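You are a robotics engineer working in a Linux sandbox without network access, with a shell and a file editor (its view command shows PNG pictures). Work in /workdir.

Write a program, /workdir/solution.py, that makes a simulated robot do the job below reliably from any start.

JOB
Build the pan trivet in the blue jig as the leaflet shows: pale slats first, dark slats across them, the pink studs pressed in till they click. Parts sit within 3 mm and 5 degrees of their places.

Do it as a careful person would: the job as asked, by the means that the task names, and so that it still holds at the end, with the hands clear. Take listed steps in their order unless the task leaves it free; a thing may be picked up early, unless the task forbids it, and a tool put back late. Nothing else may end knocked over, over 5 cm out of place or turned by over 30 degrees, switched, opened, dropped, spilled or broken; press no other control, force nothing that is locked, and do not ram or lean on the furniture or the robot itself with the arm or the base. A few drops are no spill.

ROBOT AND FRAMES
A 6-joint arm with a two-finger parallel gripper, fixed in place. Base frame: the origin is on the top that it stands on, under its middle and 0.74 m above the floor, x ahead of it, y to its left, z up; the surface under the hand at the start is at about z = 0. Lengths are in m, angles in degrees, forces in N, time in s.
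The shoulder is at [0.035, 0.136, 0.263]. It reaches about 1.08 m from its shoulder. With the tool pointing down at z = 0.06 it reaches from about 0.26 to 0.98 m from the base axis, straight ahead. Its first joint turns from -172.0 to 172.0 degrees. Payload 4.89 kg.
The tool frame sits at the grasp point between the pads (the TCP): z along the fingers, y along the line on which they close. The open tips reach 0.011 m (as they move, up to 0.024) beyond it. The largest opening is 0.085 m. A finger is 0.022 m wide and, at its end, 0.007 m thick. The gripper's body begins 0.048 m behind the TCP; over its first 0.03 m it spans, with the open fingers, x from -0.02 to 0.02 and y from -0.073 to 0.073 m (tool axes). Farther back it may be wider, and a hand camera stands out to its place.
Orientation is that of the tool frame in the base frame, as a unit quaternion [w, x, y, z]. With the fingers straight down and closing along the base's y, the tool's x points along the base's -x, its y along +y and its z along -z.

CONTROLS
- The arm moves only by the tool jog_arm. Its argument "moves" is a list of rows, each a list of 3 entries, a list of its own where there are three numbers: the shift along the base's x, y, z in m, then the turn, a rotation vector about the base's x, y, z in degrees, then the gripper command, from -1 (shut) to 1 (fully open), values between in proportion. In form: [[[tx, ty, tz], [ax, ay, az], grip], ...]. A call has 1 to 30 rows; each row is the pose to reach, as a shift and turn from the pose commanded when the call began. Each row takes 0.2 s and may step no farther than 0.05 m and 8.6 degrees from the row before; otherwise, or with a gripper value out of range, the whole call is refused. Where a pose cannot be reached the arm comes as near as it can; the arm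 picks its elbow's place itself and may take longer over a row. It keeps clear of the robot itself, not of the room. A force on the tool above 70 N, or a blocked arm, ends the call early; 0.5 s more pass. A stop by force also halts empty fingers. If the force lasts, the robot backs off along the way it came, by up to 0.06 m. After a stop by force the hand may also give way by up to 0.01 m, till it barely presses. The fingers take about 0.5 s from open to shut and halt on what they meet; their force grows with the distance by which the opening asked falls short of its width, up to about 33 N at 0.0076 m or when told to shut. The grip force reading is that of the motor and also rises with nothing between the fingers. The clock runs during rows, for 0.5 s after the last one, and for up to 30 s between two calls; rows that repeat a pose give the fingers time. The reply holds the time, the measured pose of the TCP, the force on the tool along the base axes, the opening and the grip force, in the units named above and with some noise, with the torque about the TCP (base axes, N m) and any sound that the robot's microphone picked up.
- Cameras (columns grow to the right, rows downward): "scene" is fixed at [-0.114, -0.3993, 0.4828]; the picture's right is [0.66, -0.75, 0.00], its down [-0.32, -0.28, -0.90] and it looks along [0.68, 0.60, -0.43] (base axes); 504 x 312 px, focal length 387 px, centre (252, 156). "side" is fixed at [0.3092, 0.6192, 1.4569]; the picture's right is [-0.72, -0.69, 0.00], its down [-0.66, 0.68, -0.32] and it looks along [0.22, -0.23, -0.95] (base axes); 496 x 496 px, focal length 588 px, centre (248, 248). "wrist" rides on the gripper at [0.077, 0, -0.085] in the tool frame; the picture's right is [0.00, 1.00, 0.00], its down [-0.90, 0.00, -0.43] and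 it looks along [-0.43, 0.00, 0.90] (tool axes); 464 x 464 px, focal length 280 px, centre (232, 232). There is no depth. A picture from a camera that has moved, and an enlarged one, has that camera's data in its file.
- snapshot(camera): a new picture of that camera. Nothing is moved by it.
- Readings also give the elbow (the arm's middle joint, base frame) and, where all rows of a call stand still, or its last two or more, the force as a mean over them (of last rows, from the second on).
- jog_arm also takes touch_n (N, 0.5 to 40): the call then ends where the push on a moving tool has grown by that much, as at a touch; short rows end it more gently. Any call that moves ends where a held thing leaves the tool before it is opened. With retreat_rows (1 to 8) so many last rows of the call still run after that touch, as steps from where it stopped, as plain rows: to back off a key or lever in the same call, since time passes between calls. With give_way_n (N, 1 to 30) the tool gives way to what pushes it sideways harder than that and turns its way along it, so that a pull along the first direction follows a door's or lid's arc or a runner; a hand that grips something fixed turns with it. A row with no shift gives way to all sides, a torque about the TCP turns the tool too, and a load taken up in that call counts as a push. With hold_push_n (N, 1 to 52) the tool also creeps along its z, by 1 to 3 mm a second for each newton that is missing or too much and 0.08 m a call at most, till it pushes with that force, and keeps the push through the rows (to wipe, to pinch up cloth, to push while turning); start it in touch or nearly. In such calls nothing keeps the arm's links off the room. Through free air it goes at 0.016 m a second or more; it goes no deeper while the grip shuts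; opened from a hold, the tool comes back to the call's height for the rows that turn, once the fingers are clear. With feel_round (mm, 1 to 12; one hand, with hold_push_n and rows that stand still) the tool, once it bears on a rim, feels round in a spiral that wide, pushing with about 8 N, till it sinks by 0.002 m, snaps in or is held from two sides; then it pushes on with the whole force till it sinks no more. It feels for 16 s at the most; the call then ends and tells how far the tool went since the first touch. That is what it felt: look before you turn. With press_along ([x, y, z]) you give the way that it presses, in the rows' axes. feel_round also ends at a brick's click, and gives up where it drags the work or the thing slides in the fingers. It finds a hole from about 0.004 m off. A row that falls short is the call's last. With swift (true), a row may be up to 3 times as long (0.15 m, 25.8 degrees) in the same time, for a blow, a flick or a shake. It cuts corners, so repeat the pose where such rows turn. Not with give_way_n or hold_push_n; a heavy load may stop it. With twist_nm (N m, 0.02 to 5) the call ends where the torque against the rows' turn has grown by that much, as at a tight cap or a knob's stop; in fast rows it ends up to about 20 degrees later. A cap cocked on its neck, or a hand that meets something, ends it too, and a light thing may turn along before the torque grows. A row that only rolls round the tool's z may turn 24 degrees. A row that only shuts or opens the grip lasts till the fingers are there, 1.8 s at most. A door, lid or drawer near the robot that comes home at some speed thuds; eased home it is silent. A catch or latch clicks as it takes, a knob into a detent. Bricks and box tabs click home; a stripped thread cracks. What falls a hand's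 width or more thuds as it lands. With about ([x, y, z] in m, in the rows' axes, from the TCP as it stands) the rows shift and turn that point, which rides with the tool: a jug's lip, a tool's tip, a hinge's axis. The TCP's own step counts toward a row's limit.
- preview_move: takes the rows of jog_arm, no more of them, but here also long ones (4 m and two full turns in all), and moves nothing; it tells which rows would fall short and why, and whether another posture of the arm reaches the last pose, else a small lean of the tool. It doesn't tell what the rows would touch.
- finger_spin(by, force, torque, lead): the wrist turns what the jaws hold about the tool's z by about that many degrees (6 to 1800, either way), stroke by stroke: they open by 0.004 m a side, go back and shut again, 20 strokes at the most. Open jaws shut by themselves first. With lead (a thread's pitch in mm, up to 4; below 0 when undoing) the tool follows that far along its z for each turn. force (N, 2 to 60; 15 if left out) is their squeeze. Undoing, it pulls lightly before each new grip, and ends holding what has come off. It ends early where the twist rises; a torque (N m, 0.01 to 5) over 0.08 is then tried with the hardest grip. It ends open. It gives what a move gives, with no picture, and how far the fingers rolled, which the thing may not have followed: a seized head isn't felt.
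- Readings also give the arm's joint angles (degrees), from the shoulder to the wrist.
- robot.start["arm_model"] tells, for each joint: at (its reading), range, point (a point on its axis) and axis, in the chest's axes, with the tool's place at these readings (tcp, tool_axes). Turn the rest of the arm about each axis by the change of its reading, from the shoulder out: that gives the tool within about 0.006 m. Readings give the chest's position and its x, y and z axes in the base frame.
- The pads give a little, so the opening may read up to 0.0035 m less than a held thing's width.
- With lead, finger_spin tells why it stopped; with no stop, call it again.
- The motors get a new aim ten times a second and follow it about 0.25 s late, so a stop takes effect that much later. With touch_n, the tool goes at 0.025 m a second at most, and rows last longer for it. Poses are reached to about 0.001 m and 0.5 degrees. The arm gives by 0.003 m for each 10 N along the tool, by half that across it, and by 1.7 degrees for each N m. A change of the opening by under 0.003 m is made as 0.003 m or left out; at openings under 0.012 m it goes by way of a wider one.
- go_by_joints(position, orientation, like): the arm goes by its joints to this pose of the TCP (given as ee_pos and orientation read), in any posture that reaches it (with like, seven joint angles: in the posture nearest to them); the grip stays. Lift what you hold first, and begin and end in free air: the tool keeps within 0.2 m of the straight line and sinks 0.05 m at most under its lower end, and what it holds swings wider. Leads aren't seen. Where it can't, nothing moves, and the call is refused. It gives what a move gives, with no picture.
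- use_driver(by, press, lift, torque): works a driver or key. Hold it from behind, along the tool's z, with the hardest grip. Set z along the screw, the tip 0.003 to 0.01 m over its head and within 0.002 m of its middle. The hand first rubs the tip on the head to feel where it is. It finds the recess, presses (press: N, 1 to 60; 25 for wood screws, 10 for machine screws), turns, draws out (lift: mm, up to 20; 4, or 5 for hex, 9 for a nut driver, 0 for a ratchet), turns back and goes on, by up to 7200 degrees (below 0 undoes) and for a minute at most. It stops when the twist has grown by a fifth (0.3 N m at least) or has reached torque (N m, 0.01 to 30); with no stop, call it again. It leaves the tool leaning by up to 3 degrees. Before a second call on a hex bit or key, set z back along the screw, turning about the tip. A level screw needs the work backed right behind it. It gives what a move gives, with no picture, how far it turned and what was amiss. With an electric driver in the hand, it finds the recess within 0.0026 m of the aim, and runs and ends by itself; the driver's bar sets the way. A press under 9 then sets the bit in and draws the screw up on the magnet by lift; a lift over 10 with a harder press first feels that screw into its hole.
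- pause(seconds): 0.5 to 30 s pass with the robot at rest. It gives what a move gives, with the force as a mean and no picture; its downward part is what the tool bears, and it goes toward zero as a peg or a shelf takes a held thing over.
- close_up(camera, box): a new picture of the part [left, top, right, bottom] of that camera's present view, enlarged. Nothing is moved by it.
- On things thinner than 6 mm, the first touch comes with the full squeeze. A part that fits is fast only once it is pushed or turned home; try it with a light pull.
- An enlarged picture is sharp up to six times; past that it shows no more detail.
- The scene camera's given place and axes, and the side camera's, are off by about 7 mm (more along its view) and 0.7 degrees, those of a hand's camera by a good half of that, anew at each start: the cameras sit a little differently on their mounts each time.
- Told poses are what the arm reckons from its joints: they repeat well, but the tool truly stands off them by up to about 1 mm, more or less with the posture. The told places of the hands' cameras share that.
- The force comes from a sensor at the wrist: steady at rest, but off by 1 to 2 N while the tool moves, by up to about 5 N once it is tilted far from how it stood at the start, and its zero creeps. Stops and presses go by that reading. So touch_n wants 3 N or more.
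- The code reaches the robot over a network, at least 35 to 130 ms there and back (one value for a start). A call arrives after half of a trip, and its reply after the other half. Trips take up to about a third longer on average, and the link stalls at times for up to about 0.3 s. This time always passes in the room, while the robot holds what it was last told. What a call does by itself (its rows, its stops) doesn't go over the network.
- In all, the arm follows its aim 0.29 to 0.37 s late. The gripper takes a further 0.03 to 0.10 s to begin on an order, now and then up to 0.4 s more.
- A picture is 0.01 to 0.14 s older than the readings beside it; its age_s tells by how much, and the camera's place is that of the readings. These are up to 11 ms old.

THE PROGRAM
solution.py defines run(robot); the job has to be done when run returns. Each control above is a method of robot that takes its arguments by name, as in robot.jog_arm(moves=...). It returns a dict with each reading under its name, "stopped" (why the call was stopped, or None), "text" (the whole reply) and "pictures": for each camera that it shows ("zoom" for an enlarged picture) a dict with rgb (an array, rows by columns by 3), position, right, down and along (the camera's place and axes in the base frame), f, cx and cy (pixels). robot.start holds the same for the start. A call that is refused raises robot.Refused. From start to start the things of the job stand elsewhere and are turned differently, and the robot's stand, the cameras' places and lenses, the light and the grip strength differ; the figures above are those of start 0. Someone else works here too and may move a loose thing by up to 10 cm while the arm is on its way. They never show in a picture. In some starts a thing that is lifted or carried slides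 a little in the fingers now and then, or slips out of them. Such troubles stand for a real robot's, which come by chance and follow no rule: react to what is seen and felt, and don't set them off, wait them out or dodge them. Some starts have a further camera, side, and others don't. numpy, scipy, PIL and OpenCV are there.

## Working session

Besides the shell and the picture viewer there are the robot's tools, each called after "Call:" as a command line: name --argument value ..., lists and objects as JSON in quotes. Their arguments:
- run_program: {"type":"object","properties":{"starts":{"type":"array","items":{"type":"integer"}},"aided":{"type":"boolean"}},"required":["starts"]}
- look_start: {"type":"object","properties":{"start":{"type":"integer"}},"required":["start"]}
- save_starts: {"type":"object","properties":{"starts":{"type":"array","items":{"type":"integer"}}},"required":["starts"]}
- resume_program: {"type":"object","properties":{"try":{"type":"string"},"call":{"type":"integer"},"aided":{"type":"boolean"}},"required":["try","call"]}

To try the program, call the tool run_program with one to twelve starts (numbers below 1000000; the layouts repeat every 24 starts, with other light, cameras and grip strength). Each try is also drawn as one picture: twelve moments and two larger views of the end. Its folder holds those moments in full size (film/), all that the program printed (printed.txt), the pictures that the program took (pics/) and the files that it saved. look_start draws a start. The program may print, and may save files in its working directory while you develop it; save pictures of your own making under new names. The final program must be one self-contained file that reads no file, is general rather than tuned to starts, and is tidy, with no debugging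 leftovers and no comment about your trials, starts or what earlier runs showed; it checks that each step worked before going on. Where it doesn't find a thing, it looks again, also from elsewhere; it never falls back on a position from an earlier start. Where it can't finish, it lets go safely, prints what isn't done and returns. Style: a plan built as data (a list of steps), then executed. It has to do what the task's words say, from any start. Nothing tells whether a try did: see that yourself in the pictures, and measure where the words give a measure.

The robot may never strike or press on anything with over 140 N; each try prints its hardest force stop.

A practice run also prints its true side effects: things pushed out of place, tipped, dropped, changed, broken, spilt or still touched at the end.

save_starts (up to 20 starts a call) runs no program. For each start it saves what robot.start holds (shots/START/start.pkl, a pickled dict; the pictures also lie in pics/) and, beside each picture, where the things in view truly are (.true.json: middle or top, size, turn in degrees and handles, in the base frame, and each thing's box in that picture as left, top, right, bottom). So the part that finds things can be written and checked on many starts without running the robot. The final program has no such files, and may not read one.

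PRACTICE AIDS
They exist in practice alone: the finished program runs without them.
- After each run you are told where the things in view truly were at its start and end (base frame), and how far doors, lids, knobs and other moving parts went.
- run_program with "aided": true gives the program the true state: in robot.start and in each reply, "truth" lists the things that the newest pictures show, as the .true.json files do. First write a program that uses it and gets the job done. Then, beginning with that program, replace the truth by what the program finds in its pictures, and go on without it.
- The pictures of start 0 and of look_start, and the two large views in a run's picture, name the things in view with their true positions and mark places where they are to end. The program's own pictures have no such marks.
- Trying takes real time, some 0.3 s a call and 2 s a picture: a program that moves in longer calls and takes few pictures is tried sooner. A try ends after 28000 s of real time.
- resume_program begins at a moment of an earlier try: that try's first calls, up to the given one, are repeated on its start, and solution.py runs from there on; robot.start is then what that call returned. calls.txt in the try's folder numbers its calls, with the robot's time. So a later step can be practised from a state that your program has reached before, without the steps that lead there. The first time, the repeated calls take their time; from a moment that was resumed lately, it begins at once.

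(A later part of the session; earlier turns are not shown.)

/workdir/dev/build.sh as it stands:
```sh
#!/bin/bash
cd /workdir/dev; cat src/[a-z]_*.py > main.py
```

```bash
cd /workdir && cat dev/src/f_job.py
```

```text
# ---------------------------------------------------------------- the job

TABLE = Boxes.of((-2000, 2000, -2000, 2000, -100, 0))
LOW_AIR = Boxes.of((-2000, 2000, -2000, 2000, -100, SLAT_HEIGHT))

# In the jig's frame, whose y points away from the robot.
WALLS = Boxes.of((-1000, 1000, 420, 600, 0, 1500), (-1000, -820, -500, 500, 0, 1500), (820, 1000, -500, 500, 0, 1500))
WORK_AREA = (680, 440)
SURVEY = [(x, -20, 450) for x in (-420, -210, 0, 210, 420)]
WIDER_SURVEY = [(x, y, 330) for x, y in ((-560, 60), (-330, -200), (0, -240), (330, -200), (560, -60), (420, 170),
                                          (0, 60), (-380, 170))]
CALIBRATION = ((0, -30, 130, 90, 0), (70, -60, 70, 45, 0), (0, 0, 130, 0, 0), (-40, -30, 100, 0, -25),
               (0, -30, 80, 270, 0), (0, 0, 130, 180, 0), (-70, -60, 70, 135, 0), (0, -40, 110, 90, 25))


@dataclass(frozen=True)
class Seat:
    """A part's place in the trivet, in the jig's frame."""
    colour: str
    size: int
    x: int
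    y: int

    @property
    def kind(self):
        return self.colour, self.size

    def pose(self, jig):
        if self.colour == "pink":
            return jig @ shift(self.x, self.y, TRIVET_TOP)
        return jig @ shift(self.x, self.y, TRIVET_TOP - SLAT_HEIGHT / 2) @ turn("z", 90.0 * (self.colour == "dark"))

    def __str__(self):
        name = "stud" if self.colour == "pink" else f"{'long' if self.size == LONG else 'short'} {self.colour} slat"
        return f"{name} at ({self.x}, {self.y})"


@dataclass(frozen=True)
class Entry:
    """How a part goes in. Heights over its seat (mm): where it is free, below which it has entered,
    and the lowest that it is taken to; then the rows' step (mm) and the push (N) that ends them."""
    free: float
    entered: float
    lowest: float
    step: float
    force: float


ENTRIES = {"pale": Entry(27, 3.5, -2, 2, 10), "dark": Entry(27, 9, -2, 2, 10), "pink": Entry(12, 5.4, 2.5, 1, 7)}


def lies_in(part, home, above):
    """Whether a part lies the right way in the seat at this pose, or at most so many millimetres over it."""
    off = inv(home) @ part.pose
    x, y, z = off[:3, 3] / MM
    aligned = off[2, 2] > 0.96 and (part.is_stud or abs(off[1, 0]) < 0.06)
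    return aligned and np.hypot(x, y) < 3 and -3 < z < above


class Job:
    """What is known of the table, and the things that the robot can do there."""

    def __init__(self, robot, seats):
        self.robot, self.arm, self.eye = robot, Arm(robot), Eye()
        self.lens, self.seats, self.jig = robot.start["pictures"]["wrist"], seats, None
        self.room, self.tall, self.holes = TABLE, STAND, None
        self.loose, self.built, self.done = [], {}, set()
        self.held = self.grasp = None
        self.views, self.failed = [], []

    def parts(self, without=None):
        return [part for part in self.loose + list(self.built.values()) if part is not without]

    def obstacles(self, without=None):
        return self.room + boxes_of(self.parts(without))

    def lacking(self):
        """How many parts of each kind are needed but not known of."""
        return Counter(seat.kind for seat in self.seats) - Counter(part.kind for part in self.parts())

    # ---- moving

    def travel(self, goal):
        """Takes the hand, with what it holds, to a pose by a free way. It waits a row at each corner."""
        arm = self.arm
        tool = hand_boxes(arm.width) + (self.held.body().at(inv(self.grasp)) if self.held else hand_boxes(arm.opening))
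        way = route(arm.pose, goal, tool, self.obstacles() + LOW_AIR, len(self.failed))
        if way is None:
            self.failed.append(goal)
            raise Trouble("there is no free way for the arm")
        legs = [line(a, b, 0.03 if self.held else 0.04) for a, b in zip([arm.pose, *way], way)]
        stopped = arm.follow(np.concatenate([poses for leg in legs for poses in (leg, leg[-1:])][:-1]))
        self.check_hold()
        if not stopped and distance(arm.pose, goal) > 2 * MM:
            stopped = arm.straight(goal)
        if stopped or distance(arm.pose, goal) > 4 * MM or angle(arm.pose, goal) > 2.5:
            self.failed.append(goal)
            raise Trouble(stopped or "the arm fell short")

    def check_hold(self):
        if self.held and self.arm.width < 5:
            self.held = None
            raise Trouble("the part slipped out of the fingers")

    def shunned(self, poses):
        """A cost for tool poses like those that went wrong before."""
        return sum(4.0 * ((distance(poses, bad) < 0.07) & (angle(poses, bad) < 12)) for bad in self.failed)

    # ---- looking

    def picture(self, point=None, width=None):
        """A new view from where the hand is; with a point, an enlargement so many millimetres wide round it."""
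        if point is None:
            shot = self.robot.snapshot(camera="wrist")["pictures"]["wrist"]
        else:
            lens = self.lens
            x, y, z = place(inv(self.arm.pose @ self.eye.mount), point)
            half = int(np.clip(width * MM / 2 * lens["f"] / z, 40, 200))
            middle = np.array([x, y]) / z * lens["f"] + [lens["cx"], lens["cy"]]
            u, v = np.clip(middle, half, np.array(lens["rgb"].shape[1::-1]) - half).astype(int).tolist()
            shot = self.robot.close_up(camera="wrist", box=[u - half, v - half, u + half, v + half])["pictures"]["zoom"]
        view = View(self.eye, shot, self.arm.pose[:3, 3], self.arm.width)
        return view if self.held else view.screen(self.tall)

    def go_and_see(self, point, range_, facing=None, way=-UP):
        """Brings the camera so many millimetres from a point, looking as nearly along `way` as it can.

        With `facing`, the picture's upright lies along that heading or against it."""
        spins = np.arange(0, 360, 15.0) if facing is None else facing + np.array([-15, 0, 15, 165, 180, 195])
        spin, roll, pitch, nearer = grid(spins, (-25, -12, 0, 12, 25), np.arange(-50, 31, 10), (1, 0.8))
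        axes = turn("z", spin) @ turn("x", roll) @ turn("y", pitch) @ DOWN
        rays = axes[:, :3, :3] @ unit(np.array([-0.18, 0.0, 1.0]))
        eyes = point - rays * (range_ * nearer * MM)[:, None]
        poses = moved(axes, eyes - axes[:, :3, :3] @ CAMERA[:3, 3])
        gaps = clearance(poses, hand_boxes(self.arm.opening), self.obstacles() + LOW_AIR)
        cost = 25 * (1 - rays @ way) + 5 * (1 - nearer) + effort(self.arm.pose, poses) + self.shunned(poses)
        if facing is not None:
            cost += 2 * np.abs(np.sin(np.radians(spin - facing)))
        around = point + np.array([[1, 0, 0], [-1, 0, 0], [0, 1, 0], [0, -1, 0]]) * 0.012
        for i in sorted(np.nonzero(gaps > 0.018)[0], key=cost.__getitem__):
            if not hidden(around, eyes[i], self.tall).any():
                self.travel(poses[i])
                return True
        return False

    def spot_jig(self, views, chart):
        """Takes the jig to be where the blue plate shows on the chart, if it does."""
        self.eye.tint = table_tint(views)
        for _, pose, _ in chart.rectangles(views, "blue", [PLATE], 0.6)[:1]:
            self.jig = pose if pose[:2, 1] @ (pose[:2, 3] - SHOULDER[:2]) > 0 else pose @ turn("z", 180.0)

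    def find_jig(self):
        """Looks round from above till the blue plate shows."""
        arm, start = self.arm, self.robot.start
        views = [View(self.eye, start["pictures"]["wrist"], start["ee_pos"], FULL_OPENING).screen(STAND)]
        bearing = np.degrees(np.arctan2(start["ee_pos"][1], start["ee_pos"][0]))
        arm.rise(max(380 - arm.pose[2, 3] / MM, 0), 0.04)
        for swing in (0, 25, -25, 50, -50):
            arm.straight(turn("z", max(bearing + swing, -75.0)) @ shift(500, 0, 420) @ turn("y", 15.0) @ DOWN)
            views.append(self.picture())
            self.spot_jig(views, Chart(np.eye(4), (1000, 1000), 5, PLATE[2]))
            if self.jig is not None:
                self.room = TABLE + (WALLS + Boxes.of((-400, 400, 170, 420, 0, 280))).at(self.jig)
                return
        raise Trouble("the jig is not in sight")

    def overview(self, spots):
        """Pictures from high over these spots (x, y, range) of the jig's frame."""
        self.arm.opening = FULL_OPENING
        ends = [length(place(self.jig, np.array(spot) * MM) - self.arm.pose[:3, 3]) for spot in (spots[0], spots[-1])]
        views = []
        for x, y, range_ in spots if ends[0] < ends[1] else spots[::-1]:
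            if self.go_and_see(place(self.jig, np.array([x, y, 0]) * MM), range_, heading(self.jig)):
                views.append(self.picture())
        if not views:
            raise Trouble("the table cannot be seen from above")
        return views

    def map_room(self):
        """Finds what stands fixed on the table, and measures the camera's mount on the jig."""
        views = self.overview(SURVEY)
        self.spot_jig(views, Chart(self.jig, (300, 300), 3, PLATE[2]))
        foot = find_leaflet(views, self.jig)
        if foot is None:
            views += self.overview(WIDER_SURVEY)
            foot = find_leaflet(views, self.jig)
        leaflet = Boxes.of((-350, 350, 200, 420, 0, 280)).at(self.jig) if foot is None else leaflet_boxes(foot)
        self.tall = STAND + leaflet.grown(3)
        self.room = TABLE + (WALLS + jig_boxes()).at(self.jig) + leaflet.grown(8)
        close = [min(views, key=lambda view: length((view.camera - self.jig)[:2, 3]))]
        for x, y, z, spin, lean in CALIBRATION:
            poses = self.jig @ shift(x, y, z) @ turn("z", spin + np.array([0.0, 15, -15])) @ turn("y", lean) @ DOWN
            for pose in poses[clearance(poses, hand_boxes(FULL_OPENING), self.room + LOW_AIR) > 0.018][:1]:
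                self.travel(pose)
                close.append(self.picture())
        jig, misfit = calibrate(self.eye, close, self.jig)
        if misfit > 0.6 or len(close) < 6:
            raise Trouble("the jig's edges do not fit the pictures")
        self.jig, self.views = jig, [view.screen(self.tall) for view in views]
        blue = Chart(jig, WORK_AREA, 3, RACK[2]).rectangles(views, "blue", [PLATE, RACK], 0.65)
        racks = [fit_rack(self.eye, views, pose) for size, pose, _ in blue if size == RACK]
        self.room = sum((block(RACK).at(rack) for rack in racks), TABLE + (WALLS + jig_boxes()).at(jig) + leaflet.grown(8))
        self.holes = np.array([rack @ shift(x, 0, RACK[2]) for rack in racks for x in RACK_HOLES]
                              + [seat.pose(jig) for seat in self.seats if seat.colour == "pink"])

    def list_parts(self, views):
        """Lists the loose parts that these views show: those that still lie as they did, then the others."""
        self.loose = [part for part in self.loose if not part.is_stud
                      and track(views, part, np.array(RESTING) / 3, (2,), self.parts(part))[1] > 0.7]
        guesses = []
        for height in SLAT_LEVELS:
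            kinds = [kind for kind in self.lacking() if kind[0] != "pink"]
            found = find_slats(views, Chart(self.jig, WORK_AREA, 2, height), kinds, self.parts(), 0.4)
            if height == SLAT_LEVELS[0]:
                likely = [slat for score, slat in found if score > 0.6]
                for slat in likely:
                    settle_slat(views, slat, self.parts() + [other for other in likely if other is not slat])
                self.loose += [slat for slat in likely if slat.sure]
            guesses += [(score, slat) for score, slat in found if not slat.sure]
        for _, slat in sorted(guesses, key=lambda guess: -guess[0]):
            apart = all(length((slat.pose - other.pose)[:2, 3]) > 0.03 for other in self.loose if not other.sure)
            if apart and slat.kind in self.lacking():
                self.loose.append(slat)
        self.loose += find_studs(views, self.jig, WORK_AREA, self.parts())

    def survey(self):
        """With an empty hand, finds a loose part for each seat that is still empty, looking further if need be."""
        self.empty_hand()
        views, self.views = self.views or self.overview(SURVEY), []
        self.list_parts(views)
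        if self.lacking():
            self.list_parts(views + self.overview(WIDER_SURVEY))

    def examine_slat(self, slat):
        """Finds how a slat lies, from both its sides; tells whether it was found."""
        middle, across = slat.pose[:3, 3], unit(np.cross(UP, slat.pose[:3, 0]))
        self.arm.opening = FULL_OPENING
        views = [self.picture() for side in (-0.45, 0.45) if self.go_and_see(middle, 280, way=unit(side * across - UP))]
        if views:
            slat.pose, share = locate_slat(views, slat, self.parts(slat))
            slat.sure = share > 0.5
        return slat.sure

    def examine_stud(self, stud):
        """Finds how a stud lies, from above and, unless it plainly lies on the table, also from the side."""
        middle, others, views, share = stud.pose[:3, 3], self.parts(stud), [], 0.0
        for side in (0, 1.2):
            if self.go_and_see(middle, 190, way=unit(side * unit(np.cross(UP, middle)) - UP)):
                views.append(self.picture(middle, 75))
                pose, share = locate_stud(views, stud, others)
                if share > 0.5:
                    stud.pose = pose
                    settle_stud(views, stud, others, self.holes)
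                if stud.sure and abs(stud.pose[2, 2]) < 0.1 and stud.pose[2, 3] < (HEAD_RADIUS + 2) * MM:
                    break
        return share > 0.5

    # ---- taking and putting

    def choose(self, part, grasps, goals, goal_costs, above):
        """The best way to take a part and bring it to one of the goals, or None.

        The goals differ by level shifts and turns. The hand needs room from `above` millimetres over them."""
        around, others = self.obstacles(), self.obstacles(without=part)
        starts, start_costs = stances(part, grasps.rolls)
        tools, costs = (starts[:, None] @ grasps.poses).reshape(-1, 4, 4), (start_costs[:, None] + grasps.costs).ravel()
        which = np.tile(np.arange(len(grasps.costs)), len(starts))
        ends = moved(goals[0] @ grasps.poses, above * MM * UP)
        possible = (lean_of(ends) < 66) & (hand_boxes(25).at(ends).gap(TABLE) > 0.6 * MM)
        usable = np.nonzero((lean_of(tools) < 66) & possible[which])[0]
        usable = usable[hand_boxes(15).at(tools[usable]).gap(others) > 0.6 * MM]
        if not len(usable):
            return None
        tools, costs, which = tools[usable], costs[usable], which[usable]
        openings, taking = (30, 23), []
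        for opening in openings:
            hand = hand_boxes(opening)
            gaps = np.where(hand.at(tools).gap(part.boxes()) > 2 * MM, clearance(tools, hand, others), -1)
            for poses in (tools @ shift(z=-15), tools @ WAY_IN, moved(tools, WAY_UP)):
                good = np.nonzero(gaps > 0)[0]
                gaps[good] = np.minimum(gaps[good], clearance(poses[good], hand, around) + MM)
            taking.append(crowding(gaps) + (openings[0] - opening) / 5)
        costs = costs + np.min(taking, axis=0) + effort(self.arm.pose, tools) + self.shunned(tools) - 3 * self.faces(tools)
        best, least = None, np.inf
        for i in np.argsort(costs)[:60]:
            if costs[i] < least:
                grasp = grasps.poses[which[i]]
                putting = self.cost_at(goals @ grasp, others, above) + goal_costs + effort(tools[i], goals @ grasp)
                if costs[i] + putting.min() < least:
                    least = costs[i] + putting.min()
                    best = Pick(tools[i], openings[np.argmin([t[i] for t in taking])], grasp, goals[putting.argmin()])
        return best

    def faces(self, tools):
        """Whether the hand stands on the way in to these poses."""
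        return (distance(self.arm.pose, tools @ WAY_IN) < 0.015) & (angle(self.arm.pose, tools) < 12)

    def cost_at(self, tools, obstacles, above):
        """The cost of letting go with the tool at these poses."""
        stages = (moved(tools, above * MM * UP), moved(tools, 0.04 * UP), moved(tools, above * MM * UP) @ WAY_IN)
        return crowding(np.min([clearance(poses, hand_boxes(25), obstacles) for poses in stages], axis=0)) + self.shunned(tools)

    def take(self, part, grasps, goals, goal_costs, above):
        """Grips a part so that it can go to one of the goals, and returns that goal; None if there is no way.

        The grasp is chosen again after a last look from the way in."""
        arm = self.arm
        for looks in range(4):
            pick = self.choose(part, grasps(part), goals, goal_costs, above)
            if pick is None:
                return None
            arm.opening = pick.opening
            if looks and self.faces(pick.tool):
                break
            self.travel(pick.tool @ WAY_IN)
            view = self.picture(part.pose[:3, 3], 60) if part.is_stud else self.picture()
            pose, share = track([view], part, RESTING if part.sure else ANYHOW, (14, 7, 4, 2 + 2 * part.is_stud), self.parts(part))
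            if share < 0.62:
                self.failed.append(part.pose)
                part.sure = False
                raise Trouble("the part is not where it was")
            part.pose = pose
        else:
            raise Trouble("the part does not stay where it is seen")
        if not arm.straight(pick.tool @ shift(z=-35)):
            arm.straight(pick.tool, 0.004, touch_n=5)
        grasp, arrived = pick.grasp @ inv(pick.tool) @ arm.pose, distance(arm.pose, pick.tool) < 2.5 * MM
        if arrived:
            arm.grip(0)
        if not (arrived and 6 < arm.width < 25):
            self.failed.append(pick.tool)
            part.sure = False
            arm.grip(pick.opening)
            arm.straight(pick.tool @ WAY_IN, 0.02)
            raise Trouble("the fingers did not close on the part" if arrived else "the fingers met something")
        self.loose.remove(part)
        self.held, self.grasp = part, grasp
        arm.follow(np.concatenate([moved(pick.tool, WAY_UP)[None], line(moved(pick.tool, WAY_UP), pick.tool @ WAY_IN, 0.015)]))
        self.check_hold()
        return pick.goal

    def look_in_hand(self):
        """Measures how the held part sits between the fingers.

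        The pads hide a stud's width, so its distance along the line of sight is taken to be as it was."""
        part = self.held
        view = self.picture((self.arm.pose @ inv(self.grasp))[:3, 3], 45) if part.is_stud else self.picture()
        part.pose = view.tool @ inv(self.grasp)
        doubt, reaches, axes = IN_HAND, (30, 15, 6, 3, 2), view.tool
        if part.is_stud:
            doubt, reaches, axes = PINCHED, (40, 20, 13), view.tool @ turn("y", -36.0)
        pose, share = track([view], part, doubt, reaches, self.parts(), axes[:3, :3])
        if share < 0.5:
            raise Trouble("the part in the hand does not look as it should")
        self.grasp = inv(pose) @ view.tool

    def let_go(self):
        """Opens the fingers where the held part is and draws them back; returns the part."""
        arm, part, self.held = self.arm, self.held, None
        part.pose = arm.pose @ inv(self.grasp)
        arm.grip(arm.width + 9)
        arm.straight(arm.aimed() @ WAY_IN, 0.02)
        return part

    def free_spots(self, part, rest):
        """Poses in which a part may rest on a bare piece of the table, with a cost for each."""
        x, y, spin = grid(np.arange(-400, 401, 40), np.arange(-220, 61, 40), np.arange(0, 360, 30))
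        spots = self.jig @ shift(x, y) @ turn("z", spin) @ rest
        things = self.obstacles(without=part) + STAND.grown(110)
        gaps = part.body().at(spots).gap(Boxes(things.frames[1:], things.halves[1:]), cap=0.07)
        costs = 8 * distance(spots, part.pose) + 6 * distance(spots, self.jig) - 80 * (gaps - 0.07)
        good = sorted(np.nonzero(gaps > 0.02)[0], key=costs.__getitem__)
        return spots[good], costs[good]

    def put_down(self, goal, measure):
        """Leaves the held part on the table, if asked after a look at how it sits in the hand."""
        arm = self.arm
        self.travel(moved(goal @ self.grasp, 0.04 * UP))
        if measure:
            self.look_in_hand()
        arm.straight(moved(goal @ self.grasp, 0.015 * UP), 0.02)
        arm.straight(moved(goal @ self.grasp, -3 * MM * UP), 0.0015, touch_n=3)
        self.check_hold()
        part = self.let_go()
        part.sure = measure
        self.loose.append(part)

    def restage(self, part):
        """Moves a part to a bare spot, resting so that it can be taken from there for its seat.

        A slat that lies on a wrong side is first stood on its end: then any of its sides can be gripped.
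        A stud that stands on its head is let go a little over the table, which leaves room for the fingers.
        What has no room to be turned is moved as it lies."""
        standing = not part.is_stud and max(abs(part.pose[2, 0]), part.pose[2, 2]) < 0.7
        spots, costs = self.free_spots(part, shift(z=part.size / 2) @ turn("y", -90.0) if standing else part.rests()[0])
        grasps = slat_grasps(part, [0], [-45, 45], [14]) if standing else fitting_grasps(part.at(spots[0]))
        wanted = grasps.poses[np.abs(lean_of(spots[:1] @ grasps.poses) - 45 * (standing or part.is_stud)) < 12]
        others = self.obstacles(without=part)
        handy = [i for i, spot in enumerate(spots[:200])
                 if ((clearance(spot @ wanted, hand_boxes(30), others) > MM) & (strain(spot @ wanted) == 0)).mean() > 0.4][:60]
        goals = moved(spots[handy], 8 * MM * UP * (part.is_stud and part.pose[2, 2] < -0.5))
        goal = self.take(part, carrying_grasps, goals, costs[handy], 2) if handy else None
        if goal is None:
            spots, costs = self.free_spots(part, max(part.rests(), key=lambda rest: rest[2, :3] @ part.pose[2, :3]))
            apart = np.nonzero(distance(spots, part.pose) > 0.04)[0][:100]
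            goal = self.take(part, carrying_grasps, spots[apart], costs[apart], 2) if len(apart) else None
            standing = False
        if goal is not None:
            self.put_down(goal, measure=standing)
        return goal is not None

    def empty_hand(self):
        """Lifts the hand clear of the table, and puts down what it holds."""
        arm = self.arm
        if arm.pose[2, 3] < 0.1:
            arm.rise(30)
        if self.held and arm.width < 5:
            self.held = None
        if self.held:
            self.held.pose = arm.pose @ inv(self.grasp)
            options = [self.free_spots(self.held, rest) for rest in self.held.rests()]
            spots, costs = (np.concatenate([option[k][:500] for option in options]) for k in (0, 1))
            tools = spots @ self.grasp
            costs = costs + self.cost_at(tools, self.obstacles(), 2) + effort(arm.pose, tools) + lean_of(tools) / 10
            if not np.isfinite(costs).any():
                raise Trouble("there is no spot to put the part down")
            self.put_down(spots[costs.argmin()], measure=False)

    def fetch(self, seat, goals, above):
        """Takes the handiest loose part for a seat and returns the one of the goals that it is to go to.

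        If the part turns out to lie in the seat already, it stays there and None is returned."""
        parts = [part for part in self.loose if part.kind == seat.kind]

        def failures(part):
            return sum(distance(part.pose, bad) < 0.035 for bad in self.failed)

        for part in sorted(parts, key=lambda p: distance(p.pose, goals[0]) - 5 * p.pose[2, 3] + 0.2 * failures(p)):
            part.sure = part.sure and not failures(part)
            for _ in range(5):
                if not (part.sure or (self.examine_stud if part.is_stud else self.examine_slat)(part)):
                    self.failed.append(part.pose)
                    raise Trouble("the part is not where it was")
                if lies_in(part, goals[0], above + 2):
                    self.loose.remove(part)
                    self.built[seat] = part
                    return None
                goal = self.take(part, fitting_grasps, goals, 0.0, above)
                if goal is not None:
                    return goal
                if not self.restage(part):
                    break
        raise Trouble("no part for it can be taken" if parts else "no part for it is in sight")

    # ---- building

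    def stand_over(self, top):
        """Brings the shut fingers, pointing down, over a level top; returns their pose for touching it."""
        self.arm.opening = 0
        tools = top @ turn("z", np.arange(0, 360, 90.0)) @ FINGERS_BACK
        tool = tools[(effort(self.arm.pose, tools) + self.cost_at(tools, self.obstacles(), 25)).argmin()]
        self.travel(moved(tool, 0.03 * UP))
        return tool

    def touch_top(self, tool, force):
        """Comes down till the fingertips press with this force; returns how far above the pose they stop (mm)."""
        self.arm.straight(moved(tool, 0.013 * UP), 0.02)
        self.arm.straight(moved(tool, -0.008 * UP), 0.0012, touch_n=force)
        return (self.arm.pose[2, 3] - tool[2, 3]) / MM

    def insert(self, goal, entry):
        """Lowers the held part into its seat. Where it catches on the rim, it feels round for the way in."""
        arm = self.arm

        def entered():
            self.check_hold()
            return (arm.pose[2, 3] - tool[2, 3]) / MM < entry.entered

        self.travel(moved(goal @ self.grasp, (entry.free + 10) * MM * UP))
        for spiral in (2, 3, 5):
            self.look_in_hand()
            tool = goal @ self.grasp
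            arm.straight(moved(tool, entry.free * MM * UP), 0.01)
            self.check_hold()
            arm.straight(moved(tool, entry.lowest * MM * UP), entry.step * MM, touch_n=entry.force)
            if not entered():
                arm.follow(arm.aimed()[None], hold_push_n=9, feel_round=spiral, press_along=(-UP).tolist())
            if entered():
                return
            arm.rise(entry.free + 5, 0.01)
        raise Trouble("the part does not find its way into the seat")

    def lay_slat(self, seat):
        """Puts a slat into its seat, presses it down, and feels that it lies at the trivet's height."""
        home, dark = seat.pose(self.jig), seat.colour == "dark"
        if seat not in self.built:
            goal = self.fetch(seat, home @ turn("z", np.array([0.0, 180.0])), 11 if dark else 0)
            if goal is not None:
                self.insert(goal, ENTRIES[seat.colour])
                self.built[seat] = self.let_go()
        slat = self.built[seat]
        slat.pose = home
        height = self.touch_top(self.stand_over(home @ shift(0 if dark else PITCH / 2, 0, SLAT_HEIGHT / 2)), 15)
        self.arm.rise(45)
        if abs(height) > 2.2:
            self.unbuild(seat)
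            raise Trouble(f"the slat's top is {height:.1f} mm off the trivet's height")

    def unbuild(self, seat):
        """Counts the part in a seat as loose again."""
        part = self.built.pop(seat)
        part.sure = False
        self.loose.append(part)
        self.done.discard(seat)

    def press_in_stud(self, seat):
        """Sets a stud into its hole and presses it till it clicks."""
        arm, hole, clicks = self.arm, seat.pose(self.jig), self.arm.clicks
        if seat not in self.built:
            goal = self.fetch(seat, hole @ turn("z", np.arange(0, 360, 15.0)), 7)
            if goal is not None:
                self.insert(goal, ENTRIES[seat.colour])
                self.built[seat] = self.let_go()
        stud = self.built[seat]
        stud.pose = hole
        tool = self.stand_over(hole @ shift(z=HEAD_HEIGHT))
        view = self.picture(hole[:3, 3], 50)
        pose, share = track([view], stud.at(moved(hole, MM * UP)), (2, 2, 2, 5, 5, 5), (30, 14, 7, 5), self.parts(stud))
        if share < 0.6 or not lies_in(stud.at(pose), hole, 7):
            self.unbuild(seat)
            raise Trouble("the stud does not stand in its hole")
        self.touch_top(tool, 4)
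        rest, pushed = arm.reply["force"][2], 0
        while arm.clicks == clicks and arm.reply["force"][2] - rest < 52 and pushed < 27:
            arm.rise(-3, 0.0015)
            pushed += 3
        arm.rise(45 + pushed)
        if arm.clicks == clicks:
            raise Trouble("no click was heard")

    def inspect(self):
        """Looks at the trivet from above and makes sure that each part lies in its place."""
        self.arm.opening = FULL_OPENING
        views = [self.picture() for facing in (0, 90) if self.go_and_see(self.jig[:3, 3], 290, heading(self.jig) + facing)]
        amiss = []
        for seat, part in self.built.items():
            home = seat.pose(self.jig)
            pose, share = track(views, part.at(home), np.array(RESTING) / 3, (4, 2, 2), self.parts(part))
            if share > 0.4 and lies_in(part.at(pose), home, 2):
                part.pose = pose
            else:
                amiss.append(seat)
        for seat in amiss:
            self.unbuild(seat)
        if amiss:
            raise Trouble("not in place: " + ", ".join(map(str, amiss)))

    def withdraw(self):
        """Leaves the hand empty and well above the work. What cannot be put aside is set down where it is."""
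        arm = self.arm
        try:
            self.empty_hand()
        except Trouble:
            if self.held:
                arm.straight(moved(arm.aimed(), -arm.pose[2, 3] * UP), 0.004, touch_n=4)
                self.let_go()
        arm.rise(max(120 - arm.pose[2, 3] / MM, 0))
```

```bash
cd /workdir && cat dev/src/g_plan.py; dev/build.sh; ls runs | tail -20
```

```text
# ---------------------------------------------------------------- the plan

PALE_SEATS = [Seat("pale", LONG, 0, y) for y in (0, 40, -40)] + [Seat("pale", SHORT, 0, y) for y in (80, -80)]
DARK_SEATS = [Seat("dark", LONG, x, 0) for x in (0, 40, -40)] + [Seat("dark", SHORT, x, 0) for x in (80, -80)]
STUD_SEATS = [Seat("pink", 0, x, y) for y in (60, -60) for x in (0, 40, -40)]


@dataclass(frozen=True)
class Step:
    """One step of the job. It counts as done while its seat, or else its name, is in the job's `done`."""
    name: str
    action: Callable
    seat: Seat = None
    needed_by_later_steps: bool = True
    tries: int = 8

    @property
    def result(self):
        return self.seat or self.name

    def carry_out(self, job):
        self.action(job, *[self.seat] if self.seat else [])
        job.done.add(self.result)


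FIND_PARTS = Step("find the loose parts", Job.survey, tries=12)
PLAN = [Step("find the jig", Job.find_jig),
        Step("map the table", Job.map_room),
        FIND_PARTS,
        *[Step(f"lay the {seat}", Job.lay_slat, seat) for seat in PALE_SEATS],
        Step("check the pale slats", Job.inspect),
        *[Step(f"lay the {seat}", Job.lay_slat, seat) for seat in DARK_SEATS],
        Step("check the dark slats", Job.inspect),
        *[Step(f"press in the {seat}", Job.press_in_stud, seat, needed_by_later_steps=False) for seat in STUD_SEATS],
        Step("check the trivet", Job.inspect)]


def next_step(job, failures):
    """The first step that is not done and has tries left, unless one that it needs has been given up."""
    for step in PLAN:
        if step.result not in job.done:
            if failures[step] < step.tries:
                return step
            if step.needed_by_later_steps:
                break
    return None


def run(robot):
    job, failures = Job(robot, PALE_SEATS + DARK_SEATS + STUD_SEATS), Counter()
    while step := next_step(job, failures):
        try:
            step.carry_out(job)
        except (Trouble, robot.Refused) as trouble:
            print(f"{step.name}: {trouble}")
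            failures[step] += 1
            job.done.discard(FIND_PARTS.result)
    job.withdraw()
    left = [step.name for step in PLAN if step.result not in job.done]
    print("not done: " + "; ".join(left) if left else "the trivet is built")
019_start2
019_start22
019_start3
020_start2
020_start22
020_start3
020_start4
020_start7
020_start8
021_start4
022_start4
023_start4
024_start0
024_start1
024_start4
024_start5
024_start6
024_start7
025_start6
025_start9
```

Call:
run_program --starts '[0,6,10,11,12,15]'

```text
start 0: the program ran to its end; ended at 1121 s after 562 calls; force stops 0; side effects: none; picture: runs/026_start0/film.png
truly, at the start (base frame, m): long pale slat middle [0.787, 0.313, 0.011], turned -51.0 degrees; short pale slat middle [0.819, 0.356, 0.011], turned -47.0 degrees; long pale slat middle [0.859, 0.379, 0.011], turned -49.0 degrees; long pale slat middle [0.843, 0.603, 0.011], turned 141.0 degrees; short pale slat middle [0.903, 0.441, 0.011], turned -24.0 degrees; short dark slat middle [0.525, 0.074, 0.011], turned -50.0 degrees; long dark slat middle [0.511, 0.019, 0.011], turned -48.0 degrees; long dark slat middle [0.489, -0.028, 0.011], turned -40.0 degrees; short dark slat middle [0.405, -0.024, 0.011], turned -54.0 degrees; long dark slat middle [0.363, -0.058, 0.011], turned -50.0 degrees; silicone stud middle [0.742, 0.58, 0.008], turned -143.0 degrees; silicone stud middle [0.631, 0.467, 0.008], turned -47.0 degrees; silicone stud middle [0.78, 0.256, 0.008], turned 166.0 degrees; silicone stud middle [0.576, 0.337, 0.008], turned 177.0 degrees; silicone stud middle [0.379, 0.082, 0.008], turned 103.0 degrees; silicone stud middle [0.356, -0.164, 0.008], turned -13.0 degrees
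truly, at the end (base frame, m): long pale slat middle [0.626, 0.223, 0.023], turned -135.0 degrees; short pale slat middle [0.683, 0.166, 0.023], turned -135.0 degrees; long pale slat middle [0.655, 0.194, 0.023], turned -135.0 degrees; long pale slat middle [0.598, 0.251, 0.023], turned -135.0 degrees; short pale slat middle [0.569, 0.279, 0.023], turned -135.0 degrees; short dark slat middle [0.57, 0.166, 0.023], turned -45.0 degrees; long dark slat middle [0.626, 0.223, 0.023], turned -45.0 degrees; long dark slat middle [0.598, 0.194, 0.023], turned 135.0 degrees; short dark slat middle [0.683, 0.279, 0.023], turned -45.0 degrees; long dark slat middle [0.655, 0.251, 0.023], turned -45.0 degrees; silicone stud middle [0.556, 0.237, 0.035], turned 97.0 degrees; silicone stud middle [0.698, 0.209, 0.035], turned -152.0 degrees; silicone stud middle [0.669, 0.18, 0.035], turned -80.0 degrees; silicone stud middle [0.641, 0.152, 0.035], turned -80.0 degrees; silicone stud middle [0.584, 0.265, 0.035], turned 128.0 degrees; silicone stud middle [0.612, 0.293, 0.035], turned 169.0 degrees
lay the long pale slat at (0, 40): the part slipped out of the fingers
check the pale slats: not in place: long pale slat at (0, 40)
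lay the long dark slat at (40, 0): the part slipped out of the fingers
press in the stud at (-40, -60): the part slipped out of the fingers
the trivet is built

start 6: the program ran to its end; ended at 819 s after 433 calls; force stops 0; side effects: none; picture: runs/026_start6/film.png
truly, at the start (base frame, m): long pale slat middle [0.32, -0.321, 0.011], turned -1.0 degrees; short pale slat middle [0.324, -0.27, 0.011], turned -5.0 degrees; long pale slat middle [0.328, -0.225, 0.011], turned 4.0 degrees; long pale slat middle [0.363, -0.158, 0.011], turned 1.0 degrees; short pale slat middle [0.295, -0.125, 0.011], turned 0.0 degrees; short dark slat middle [0.328, -0.685, 0.011], turned -5.0 degrees; long dark slat middle [0.319, -0.725, 0.011], turned 0.0 degrees; long dark slat middle [0.346, -0.782, 0.011], turned -2.0 degrees; short dark slat middle [0.323, -0.847, 0.011], turned 1.0 degrees; long dark slat middle [0.345, -0.916, 0.011], turned -14.0 degrees; silicone stud middle [0.185, -0.24, 0.013], turned -90.0 degrees; silicone stud middle [0.24, -0.367, 0.008], turned -128.0 degrees; silicone stud middle [0.099, -0.489, 0.008], turned -42.0 degrees; silicone stud middle [0.018, -0.71, 0.008], turned -81.0 degrees; silicone stud middle [0.165, -0.892, 0.008], turned 30.0 degrees
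truly, at the end (base frame, m): long pale slat middle [0.285, -0.5, 0.023], turned -90.0 degrees; short pale slat middle [0.365, -0.5, 0.023], turned -90.0 degrees; long pale slat middle [0.325, -0.5, 0.023], turned 90.0 degrees; long pale slat middle [0.245, -0.5, 0.023], turned 90.0 degrees; short pale slat middle [0.205, -0.5, 0.023], turned -90.0 degrees; short dark slat middle [0.285, -0.58, 0.023], turned 0.0 degrees; long dark slat middle [0.285, -0.5, 0.023], turned 0.0 degrees; long dark slat middle [0.284, -0.54, 0.023], turned 0.0 degrees; short dark slat middle [0.285, -0.42, 0.023], turned 0.0 degrees; long dark slat middle [0.286, -0.461, 0.023], turned 0.0 degrees; silicone stud middle [0.226, -0.461, 0.035], turned 2.0 degrees; silicone stud middle [0.346, -0.461, 0.035], turned -32.0 degrees; silicone stud middle [0.345, -0.5, 0.035], turned 141.0 degrees; silicone stud middle [0.344, -0.54, 0.035], turned 12.0 degrees; silicone stud middle [0.225, -0.5, 0.035], turned 89.0 degrees; silicone stud middle [0.224, -0.54, 0.035], turned 17.0 degrees
lay the short pale slat at (0, -80): the part is not where it was
lay the short dark slat at (-80, 0): the part slipped out of the fingers
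the trivet is built

start 10: the program ran to its end; ended at 945 s after 437 calls; force stops 0; side effects: none; picture: runs/026_start10/film.png
truly, at the start (base frame, m): long pale slat middle [0.726, 0.22, 0.011], turned -52.0 degrees; short pale slat middle [0.728, 0.288, 0.011], turned -46.0 degrees; long pale slat middle [0.79, 0.3, 0.011], turned -48.0 degrees; long pale slat middle [0.87, 0.286, 0.011], turned -49.0 degrees; short pale slat middle [0.853, 0.439, 0.011], turned -27.0 degrees; short dark slat middle [0.514, -0.05, 0.011], turned -49.0 degrees; long dark slat middle [0.416, -0.049, 0.011], turned -44.0 degrees; long dark slat middle [0.396, -0.078, 0.011], turned -45.0 degrees; short dark slat middle [0.349, -0.124, 0.011], turned -19.0 degrees; long dark slat middle [0.321, -0.191, 0.011], turned 134.0 degrees; silicone stud middle [0.773, 0.513, 0.008], turned -71.0 degrees; silicone stud middle [0.532, 0.403, 0.008], turned -78.0 degrees; silicone stud middle [0.607, 0.288, 0.008], turned 15.0 degrees; silicone stud middle [0.576, 0.005, 0.008], turned 39.0 degrees; silicone stud middle [0.434, 0.036, 0.008], turned -12.0 degrees; silicone stud middle [0.346, -0.287, 0.008], turned -6.0 degrees
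truly, at the end (base frame, m): long pale slat middle [0.556, 0.152, 0.023], turned -135.0 degrees; short pale slat middle [0.612, 0.096, 0.023], turned -135.0 degrees; long pale slat middle [0.584, 0.124, 0.023], turned -135.0 degrees; long pale slat middle [0.527, 0.181, 0.023], turned -135.0 degrees; short pale slat middle [0.499, 0.209, 0.023], turned -135.0 degrees; short dark slat middle [0.499, 0.095, 0.023], turned -45.0 degrees; long dark slat middle [0.555, 0.152, 0.023], turned -45.0 degrees; long dark slat middle [0.527, 0.124, 0.023], turned -45.0 degrees; short dark slat middle [0.612, 0.208, 0.023], turned -45.0 degrees; long dark slat middle [0.584, 0.181, 0.023], turned 135.0 degrees; silicone stud middle [0.485, 0.166, 0.035], turned -10.0 degrees; silicone stud middle [0.513, 0.194, 0.035], turned 132.0 degrees; silicone stud middle [0.626, 0.138, 0.035], turned -54.0 degrees; silicone stud middle [0.597, 0.11, 0.035], turned 147.0 degrees; silicone stud middle [0.569, 0.081, 0.035], turned -57.0 degrees; silicone stud middle [0.542, 0.223, 0.035], turned 119.0 degrees
lay the long pale slat at (0, 0): the part does not find its way into the seat
the trivet is built

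start 11: the program ran to its end; ended at 759 s after 389 calls; force stops 0; side effects: none; picture: runs/026_start11/film.png
truly, at the start (base frame, m): long pale slat middle [0.309, -0.353, 0.011], turned 1.0 degrees; short pale slat middle [0.333, -0.265, 0.011], turned 6.0 degrees; long pale slat middle [0.384, -0.219, 0.011], turned 2.0 degrees; long pale slat middle [0.348, -0.165, 0.011], turned -4.0 degrees; short pale slat middle [0.348, -0.105, 0.011], turned 0.0 degrees; short dark slat middle [0.24, -0.662, 0.011], turned -2.0 degrees; long dark slat middle [0.372, -0.741, 0.011], turned 2.0 degrees; long dark slat middle [0.332, -0.79, 0.011], turned -1.0 degrees; short dark slat middle [0.304, -0.828, 0.011], turned -4.0 degrees; long dark slat middle [0.276, -0.925, 0.011], turned 20.0 degrees; silicone stud middle [0.202, -0.159, 0.008], turned -74.0 degrees; silicone stud middle [0.212, -0.235, 0.008], turned -132.0 degrees; silicone stud middle [0.401, -0.42, 0.008], turned 46.0 degrees; silicone stud middle [0.386, -0.658, 0.008], turned 5.0 degrees; silicone stud middle [0.185, -0.76, 0.013], turned -90.0 degrees; silicone stud middle [0.125, -0.796, 0.008], turned -137.0 degrees
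truly, at the end (base frame, m): long pale slat middle [0.285, -0.5, 0.023], turned -90.0 degrees; short pale slat middle [0.365, -0.5, 0.023], turned 90.0 degrees; long pale slat middle [0.325, -0.5, 0.023], turned -90.0 degrees; long pale slat middle [0.245, -0.5, 0.023], turned 90.0 degrees; short pale slat middle [0.205, -0.5, 0.023], turned -90.0 degrees; short dark slat middle [0.286, -0.58, 0.023], turned 0.0 degrees; long dark slat middle [0.285, -0.5, 0.023], turned 0.0 degrees; long dark slat middle [0.286, -0.54, 0.023], turned 0.0 degrees; short dark slat middle [0.285, -0.42, 0.023], turned 0.0 degrees; long dark slat middle [0.285, -0.46, 0.023], turned 0.0 degrees; silicone stud middle [0.225, -0.46, 0.035], turned 72.0 degrees; silicone stud middle [0.345, -0.46, 0.035], turned 119.0 degrees; silicone stud middle [0.345, -0.5, 0.035], turned 41.0 degrees; silicone stud middle [0.346, -0.54, 0.035], turned 70.0 degrees; silicone stud middle [0.225, -0.5, 0.035], turned -65.0 degrees; silicone stud middle [0.226, -0.541, 0.035], turned 87.0 degrees
the trivet is built

start 12: the program ran to its end; ended at 690 s after 372 calls; force stops 0; side effects: none; picture: runs/026_start12/film.png
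truly, at the start (base frame, m): long pale slat middle [0.51, -0.043, 0.011], turned 45.0 degrees; short pale slat middle [0.494, 0.009, 0.011], turned 58.0 degrees; long pale slat middle [0.441, 0.036, 0.011], turned 49.0 degrees; long pale slat middle [0.406, 0.071, 0.011], turned -138.0 degrees; short pale slat middle [0.306, 0.093, 0.011], turned 26.0 degrees; short dark slat middle [0.693, -0.31, 0.011], turned 42.0 degrees; long dark slat middle [0.8, -0.295, 0.011], turned 42.0 degrees; long dark slat middle [0.816, -0.359, 0.011], turned 45.0 degrees; short dark slat middle [0.85, -0.38, 0.011], turned 39.0 degrees; long dark slat middle [0.875, -0.439, 0.011], turned 45.0 degrees; silicone stud middle [0.505, 0.197, 0.008], turned -141.0 degrees; silicone stud middle [0.336, -0.074, 0.013], turned -45.0 degrees; silicone stud middle [0.518, -0.319, 0.008], turned -143.0 degrees; silicone stud middle [0.403, -0.061, 0.008], turned 145.0 degrees; silicone stud middle [0.604, -0.545, 0.008], turned -7.0 degrees; silicone stud middle [0.843, -0.54, 0.008], turned -64.0 degrees
truly, at the end (base frame, m): long pale slat middle [0.59, -0.188, 0.023], turned 135.0 degrees; short pale slat middle [0.647, -0.131, 0.023], turned 135.0 degrees; long pale slat middle [0.619, -0.159, 0.023], turned 135.0 degrees; long pale slat middle [0.562, -0.216, 0.023], turned -45.0 degrees; short pale slat middle [0.534, -0.245, 0.023], turned -45.0 degrees; short dark slat middle [0.647, -0.244, 0.023], turned 45.0 degrees; long dark slat middle [0.59, -0.188, 0.023], turned 45.0 degrees; long dark slat middle [0.619, -0.216, 0.023], turned 45.0 degrees; short dark slat middle [0.534, -0.131, 0.023], turned 45.0 degrees; long dark slat middle [0.562, -0.16, 0.023], turned 45.0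 degrees; silicone stud middle [0.519, -0.202, 0.035], turned -171.0 degrees; silicone stud middle [0.604, -0.117, 0.035], turned -76.0 degrees; silicone stud middle [0.633, -0.145, 0.035], turned -149.0 degrees; silicone stud middle [0.661, -0.173, 0.035], turned -160.0 degrees; silicone stud middle [0.548, -0.23, 0.035], turned 43.0 degrees; silicone stud middle [0.576, -0.258, 0.035], turned -111.0 degrees
the trivet is built

start 15: the program ran to its end; ended at 763 s after 365 calls; force stops 0; side effects: none; picture: runs/026_start15/film.png
truly, at the start (base frame, m): long pale slat middle [0.468, -0.029, 0.011], turned 42.0 degrees; short pale slat middle [0.426, -0.006, 0.011], turned 39.0 degrees; long pale slat middle [0.393, 0.08, 0.011], turned 49.0 degrees; long pale slat middle [0.388, 0.155, 0.011], turned 47.0 degrees; short pale slat middle [0.297, 0.12, 0.011], turned 45.0 degrees; short dark slat middle [0.735, -0.232, 0.011], turned -123.0 degrees; long dark slat middle [0.751, -0.286, 0.011], turned 45.0 degrees; long dark slat middle [0.841, -0.255, 0.011], turned 42.0 degrees; short dark slat middle [0.818, -0.351, 0.011], turned 46.0 degrees; long dark slat middle [0.761, -0.472, 0.011], turned 46.0 degrees; silicone stud middle [0.198, 0.101, 0.008], turned -80.0 degrees; silicone stud middle [0.301, -0.039, 0.013], turned -45.0 degrees; silicone stud middle [0.473, -0.236, 0.008], turned 117.0 degrees; silicone stud middle [0.581, 0.001, 0.008], turned 66.0 degrees; silicone stud middle [0.665, -0.323, 0.008], turned -129.0 degrees; silicone stud middle [0.886, -0.396, 0.008], turned -157.0 degrees
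truly, at the end (base frame, m): long pale slat middle [0.556, -0.152, 0.023], turned -45.0 degrees; short pale slat middle [0.612, -0.095, 0.023], turned -45.0 degrees; long pale slat middle [0.584, -0.123, 0.023], turned 135.0 degrees; long pale slat middle [0.527, -0.18, 0.023], turned 135.0 degrees; short pale slat middle [0.499, -0.209, 0.023], turned -45.0 degrees; short dark slat middle [0.735, -0.232, 0.011], turned -123.0 degrees; long dark slat middle [0.556, -0.152, 0.023], turned 45.0 degrees; long dark slat middle [0.584, -0.18, 0.023], turned 45.0 degrees; short dark slat middle [0.818, -0.351, 0.011], turned 46.0 degrees; long dark slat middle [0.707, -0.544, 0.011], turned 46.0 degrees; silicone stud middle [0.198, 0.101, 0.008], turned -80.0 degrees; silicone stud middle [0.301, -0.039, 0.013], turned -45.0 degrees; silicone stud middle [0.473, -0.236, 0.008], turned 117.0 degrees; silicone stud middle [0.581, 0.001, 0.008], turned 66.0 degrees; silicone stud middle [0.665, -0.323, 0.008], turned -129.0 degrees; silicone stud middle [0.886, -0.396, 0.008], turned -157.0 degrees
lay the long dark slat at (-40, 0): the part is not where it was
lay the long dark slat at (-40, 0): no part for it is in sight
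lay the long dark slat at (-40, 0): no part for it is in sight
lay the long dark slat at (-40, 0): no part for it is in sight
lay the long dark slat at (-40, 0): no part for it is in sight
lay the long dark slat at (-40, 0): no part for it is in sight
lay the long dark slat at (-40, 0): no part for it is in sight
lay the long dark slat at (-40, 0): no part for it is in sight
not done: lay the long dark slat at (-40, 0); lay the short dark slat at (80, 0); lay the short dark slat at (-80, 0); check the dark slats; press in the stud at (0, 60); press in the stud at (40, 60); press in the stud at (-40, 60); press in the stud at (0, -60); press in the stud at (40, -60); press in the stud at (-40, -60); check the trivet
```

```bash
cd /workdir && grep -an "STEP lay the long dark slat at (-40" runs/026_start15/trace.txt | head -2; awk '/STEP lay the long dark slat at \(-40/{f=1} f' runs/026_start15/trace.txt | cut -c1-330 | head -60; cat dev/show.py; cat dev/st.py
```

```text
78:STEP lay the long dark slat at (-40, 0) t288 real278 call 151
85:STEP lay the long dark slat at (-40, 0) t342 real335 call 181
STEP lay the long dark slat at (-40, 0) t288 real278 call 151
    choose dark open 30 lean 0/0 camup -0.0 tip [-20.   0.   4.] t0.0
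    track 33 take<fetch<lay_slat dark 210 d [ 0. -0.  0.  0. -0.  0.] q0.00 at [371.4 -80.6  11.1]
TROUBLE the part is not where it was call 153
STEP find the loose parts t291 real280 call 153
    parts [34, 35, 36, 37, 38] da130(183,70,11)1 da130(326,45,11)1 pi0(198,-41,7)0 pi0(407,63,7)0 pi0(4,-117,7)0 pi0(-89,126,7)0 pi0(-432,-71,7)0 pi0(-260,-99,17)0
    parts [34, 35, 36, 37, 38, 39, 40, 41, 42, 43, 44, 45, 46] da130(183,70,11)1 da130(326,45,11)1 pi0(-432,-71,7)0 pi0(407,63,7)0 pi0(198,-41,7)0 pi0(4,-117,7)0 pi0(-89,126,7)0 pi0(-260,-99,17)0
STEP lay the long dark slat at (-40, 0) t342 real335 call 181
TROUBLE no part for it is in sight call 181
STEP find the loose parts t342 real335 call 181
    parts [47, 48, 49, 50, 51] da130(183,70,11)1 da130(326,45,11)1 pi0(198,-41,7)0 pi0(407,63,7)0 pi0(-89,125,7)0 pi0(-260,-100,17)0 pi0(-433,-70,7)0 pi0(3,-117,7)0
    parts [47, 48, 49, 50, 51, 52, 53, 54, 55, 56, 57, 58, 59] da130(183,70,11)1 da130(326,45,11)1 pi0(407,63,7)0 pi0(198,-41,7)0 pi0(-433,-71,7)0 pi0(-89,125,7)0 pi0(-261,-99,17)0 pi0(3,-117,7)0
STEP lay the long dark slat at (-40, 0) t406 real393 call 208
TROUBLE no part for it is in sight call 208
STEP find the loose parts t406 real393 call 208
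    parts [60, 61, 62, 63, 64] da130(183,70,11)1 da130(326,45,11)1 pi0(198,-41,7)0 pi0(408,63,7)0 pi0(-89,125,7)0 pi0(-260,-99,17)0 pi0(4,-117,7)0 pi0(-433,-72,7)0
    parts [60, 61, 62, 63, 64, 65, 66, 67, 68, 69, 70, 71, 72] da130(183,70,11)1 da130(326,45,11)1 pi0(408,63,7)0 pi0(198,-41,7)0 pi0(-433,-72,7)0 pi0(-89,125,7)0 pi0(-260,-99,17)0 pi0(4,-117,7)0
STEP lay the long dark slat at (-40, 0) t464 real442 call 234
TROUBLE no part for it is in sight call 234
STEP find the loose parts t464 real442 call 234
    parts [73, 74, 75, 76, 77] da130(183,70,11)1 da130(326,45,11)1 pi0(198,-41,7)0 pi0(-89,125,7)0 pi0(407,64,7)0 pi0(3,-117,7)0 pi0(-260,-100,17)0 pi0(-433,-71,7)0
    parts [73, 74, 75, 76, 77, 78, 79, 80, 81, 82, 83, 84, 85] da130(183,70,11)1 da130(326,45,11)1 pi0(-433,-71,7)0 pi0(407,64,7)0 pi0(198,-41,7)0 pi0(3,-117,7)0 pi0(-89,125,7)0 pi0(-260,-99,17)0
STEP lay the long dark slat at (-40, 0) t522 real489 call 260
TROUBLE no part for it is in sight call 260
STEP find the loose parts t522 real489 call 260
    parts [86, 87, 88, 89, 90] da130(183,70,11)1 da130(326,45,11)1 pi0(198,-41,7)0 pi0(-89,125,7)0 pi0(408,63,7)0 pi0(-260,-99,17)0 pi0(3,-117,7)0 pi0(-433,-71,7)0
    parts [86, 87, 88, 89, 90, 91, 92, 93, 94, 95, 96, 97, 98] da130(183,70,11)1 da130(326,45,11)1 pi0(198,-41,7)0 pi0(408,63,7)0 pi0(-433,-71,7)0 pi0(-89,125,7)0 pi0(-260,-99,17)0 pi0(3,-117,7)0
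STEP lay the long dark slat at (-40, 0) t581 real537 call 286
TROUBLE no part for it is in sight call 286
STEP find the loose parts t581 real537 call 286
    parts [99, 100, 101, 102, 103] da130(183,70,11)1 da130(326,45,11)1 pi0(198,-41,7)0 pi0(-89,125,7)0 pi0(407,63,7)0 pi0(-260,-99,17)0 pi0(3,-117,7)0 pi0(-433,-72,7)0
    parts [99, 100, 101, 102, 103, 104, 105, 106, 107, 108, 109, 110, 111] da130(183,70,11)1 da130(326,45,11)1 pi0(407,63,7)0 pi0(198,-41,7)0 pi0(-433,-72,7)0 pi0(-89,125,7)0 pi0(-260,-100,17)0 pi0(3,-117,7)0
STEP lay the long dark slat at (-40, 0) t639 real581 call 312
TROUBLE no part for it is in sight call 312
STEP find the loose parts t639 real581 call 312
    parts [112, 113, 114, 115, 116] da130(183,70,11)1 da130(326,45,11)1 pi0(198,-41,7)0 pi0(408,64,7)0 pi0(-89,125,7)0 pi0(-260,-99,17)0 pi0(3,-117,7)0 pi0(-433,-71,7)0
    parts [112, 113, 114, 115, 116, 117, 118, 119, 120, 121, 122, 123, 124] da130(183,70,11)1 da130(326,45,11)1 pi0(-433,-71,7)0 pi0(407,63,7)0 pi0(198,-42,7)0 pi0(-89,125,7)0 pi0(-260,-99,17)0 pi0(3,-117,7)0
STEP lay the long dark slat at (-40, 0) t696 real625 call 338
TROUBLE no part for it is in sight call 338
STEP find the loose parts t696 real625 call 338
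    parts [125, 126, 127, 128, 129] da130(183,70,11)1 da130(326,45,11)1 pi0(198,-41,7)0 pi0(407,63,7)0 pi0(-89,125,7)0 pi0(-259,-99,17)0 pi0(-432,-71,7)0 pi0(3,-117,7)0
    parts [125, 126, 127, 128, 129, 130, 131, 132, 133, 134, 135, 136, 137] da130(183,70,11)1 da130(326,45,11)1 pi0(198,-41,7)0 pi0(-432,-71,7)0 pi0(407,63,7)0 pi0(-89,125,7)0 pi0(-260,-100,17)0 pi0(3,-117,7)0
END t763 real673 mount [-0.9  2.  -5.8 -0.2  0.  -0. ]
import sys; sys.path.insert(0,'/workdir/dev')
from off1 import *
from off5 import draw,sheet
def load2(run):
    L,V,eye=load(run); S=pickle.load(open(f'/workdir/runs/{run}/state.pkl','rb')); eye.mount,eye.tint=S['mount'],S['tint']
    for i,v in enumerate(V): v.screen(Boxes(*S['tall'])); v.idx=i
    return L,V,eye,S
def pic(L,V,i,last=True):
    im=L[i]['pic']['rgb'].copy(); F=L[i]['fits']
    if L[i]['tag'].startswith('picture<exam'): F=F[-1:]
    for c,s,P0,P,q,w in F:
        if len(F)<3: draw(V[i],Part(c,s,P0),im,(0,0,255))
        draw(V[i],Part(c,s,P),im)
    cv2.putText(im,f"{i} {L[i]['tag'][8:]} "+(' %.2f'%F[-1][4] if F else ''),(5,20),0,0.55,(255,255,0),1,cv2.LINE_AA); return im
if __name__=='__main__':
    ims=[]
    for a in sys.argv[3:]:
        run,idx=a.split(':'); L,V,eye,S=load2(run)
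        ims+=[pic(L,V,int(i)) for i in idx.split(',')]
    sheet(ims,int(sys.argv[1]),float(sys.argv[2]))
import sys,pickle; sys.path.insert(0,'/workdir/dev')
import main as M
from main import *
np.set_printoptions(precision=1,suppress=True,linewidth=200)
def state(run,call):
    S=pickle.load(open(f'/workdir/runs/{run}/states.pkl','rb')); d=pickle.loads(S[call])
    j=Job.__new__(Job); arm=Arm.__new__(Arm); arm.__dict__.update(d['arm']); j.__dict__.update(d,arm=arm); return j
```

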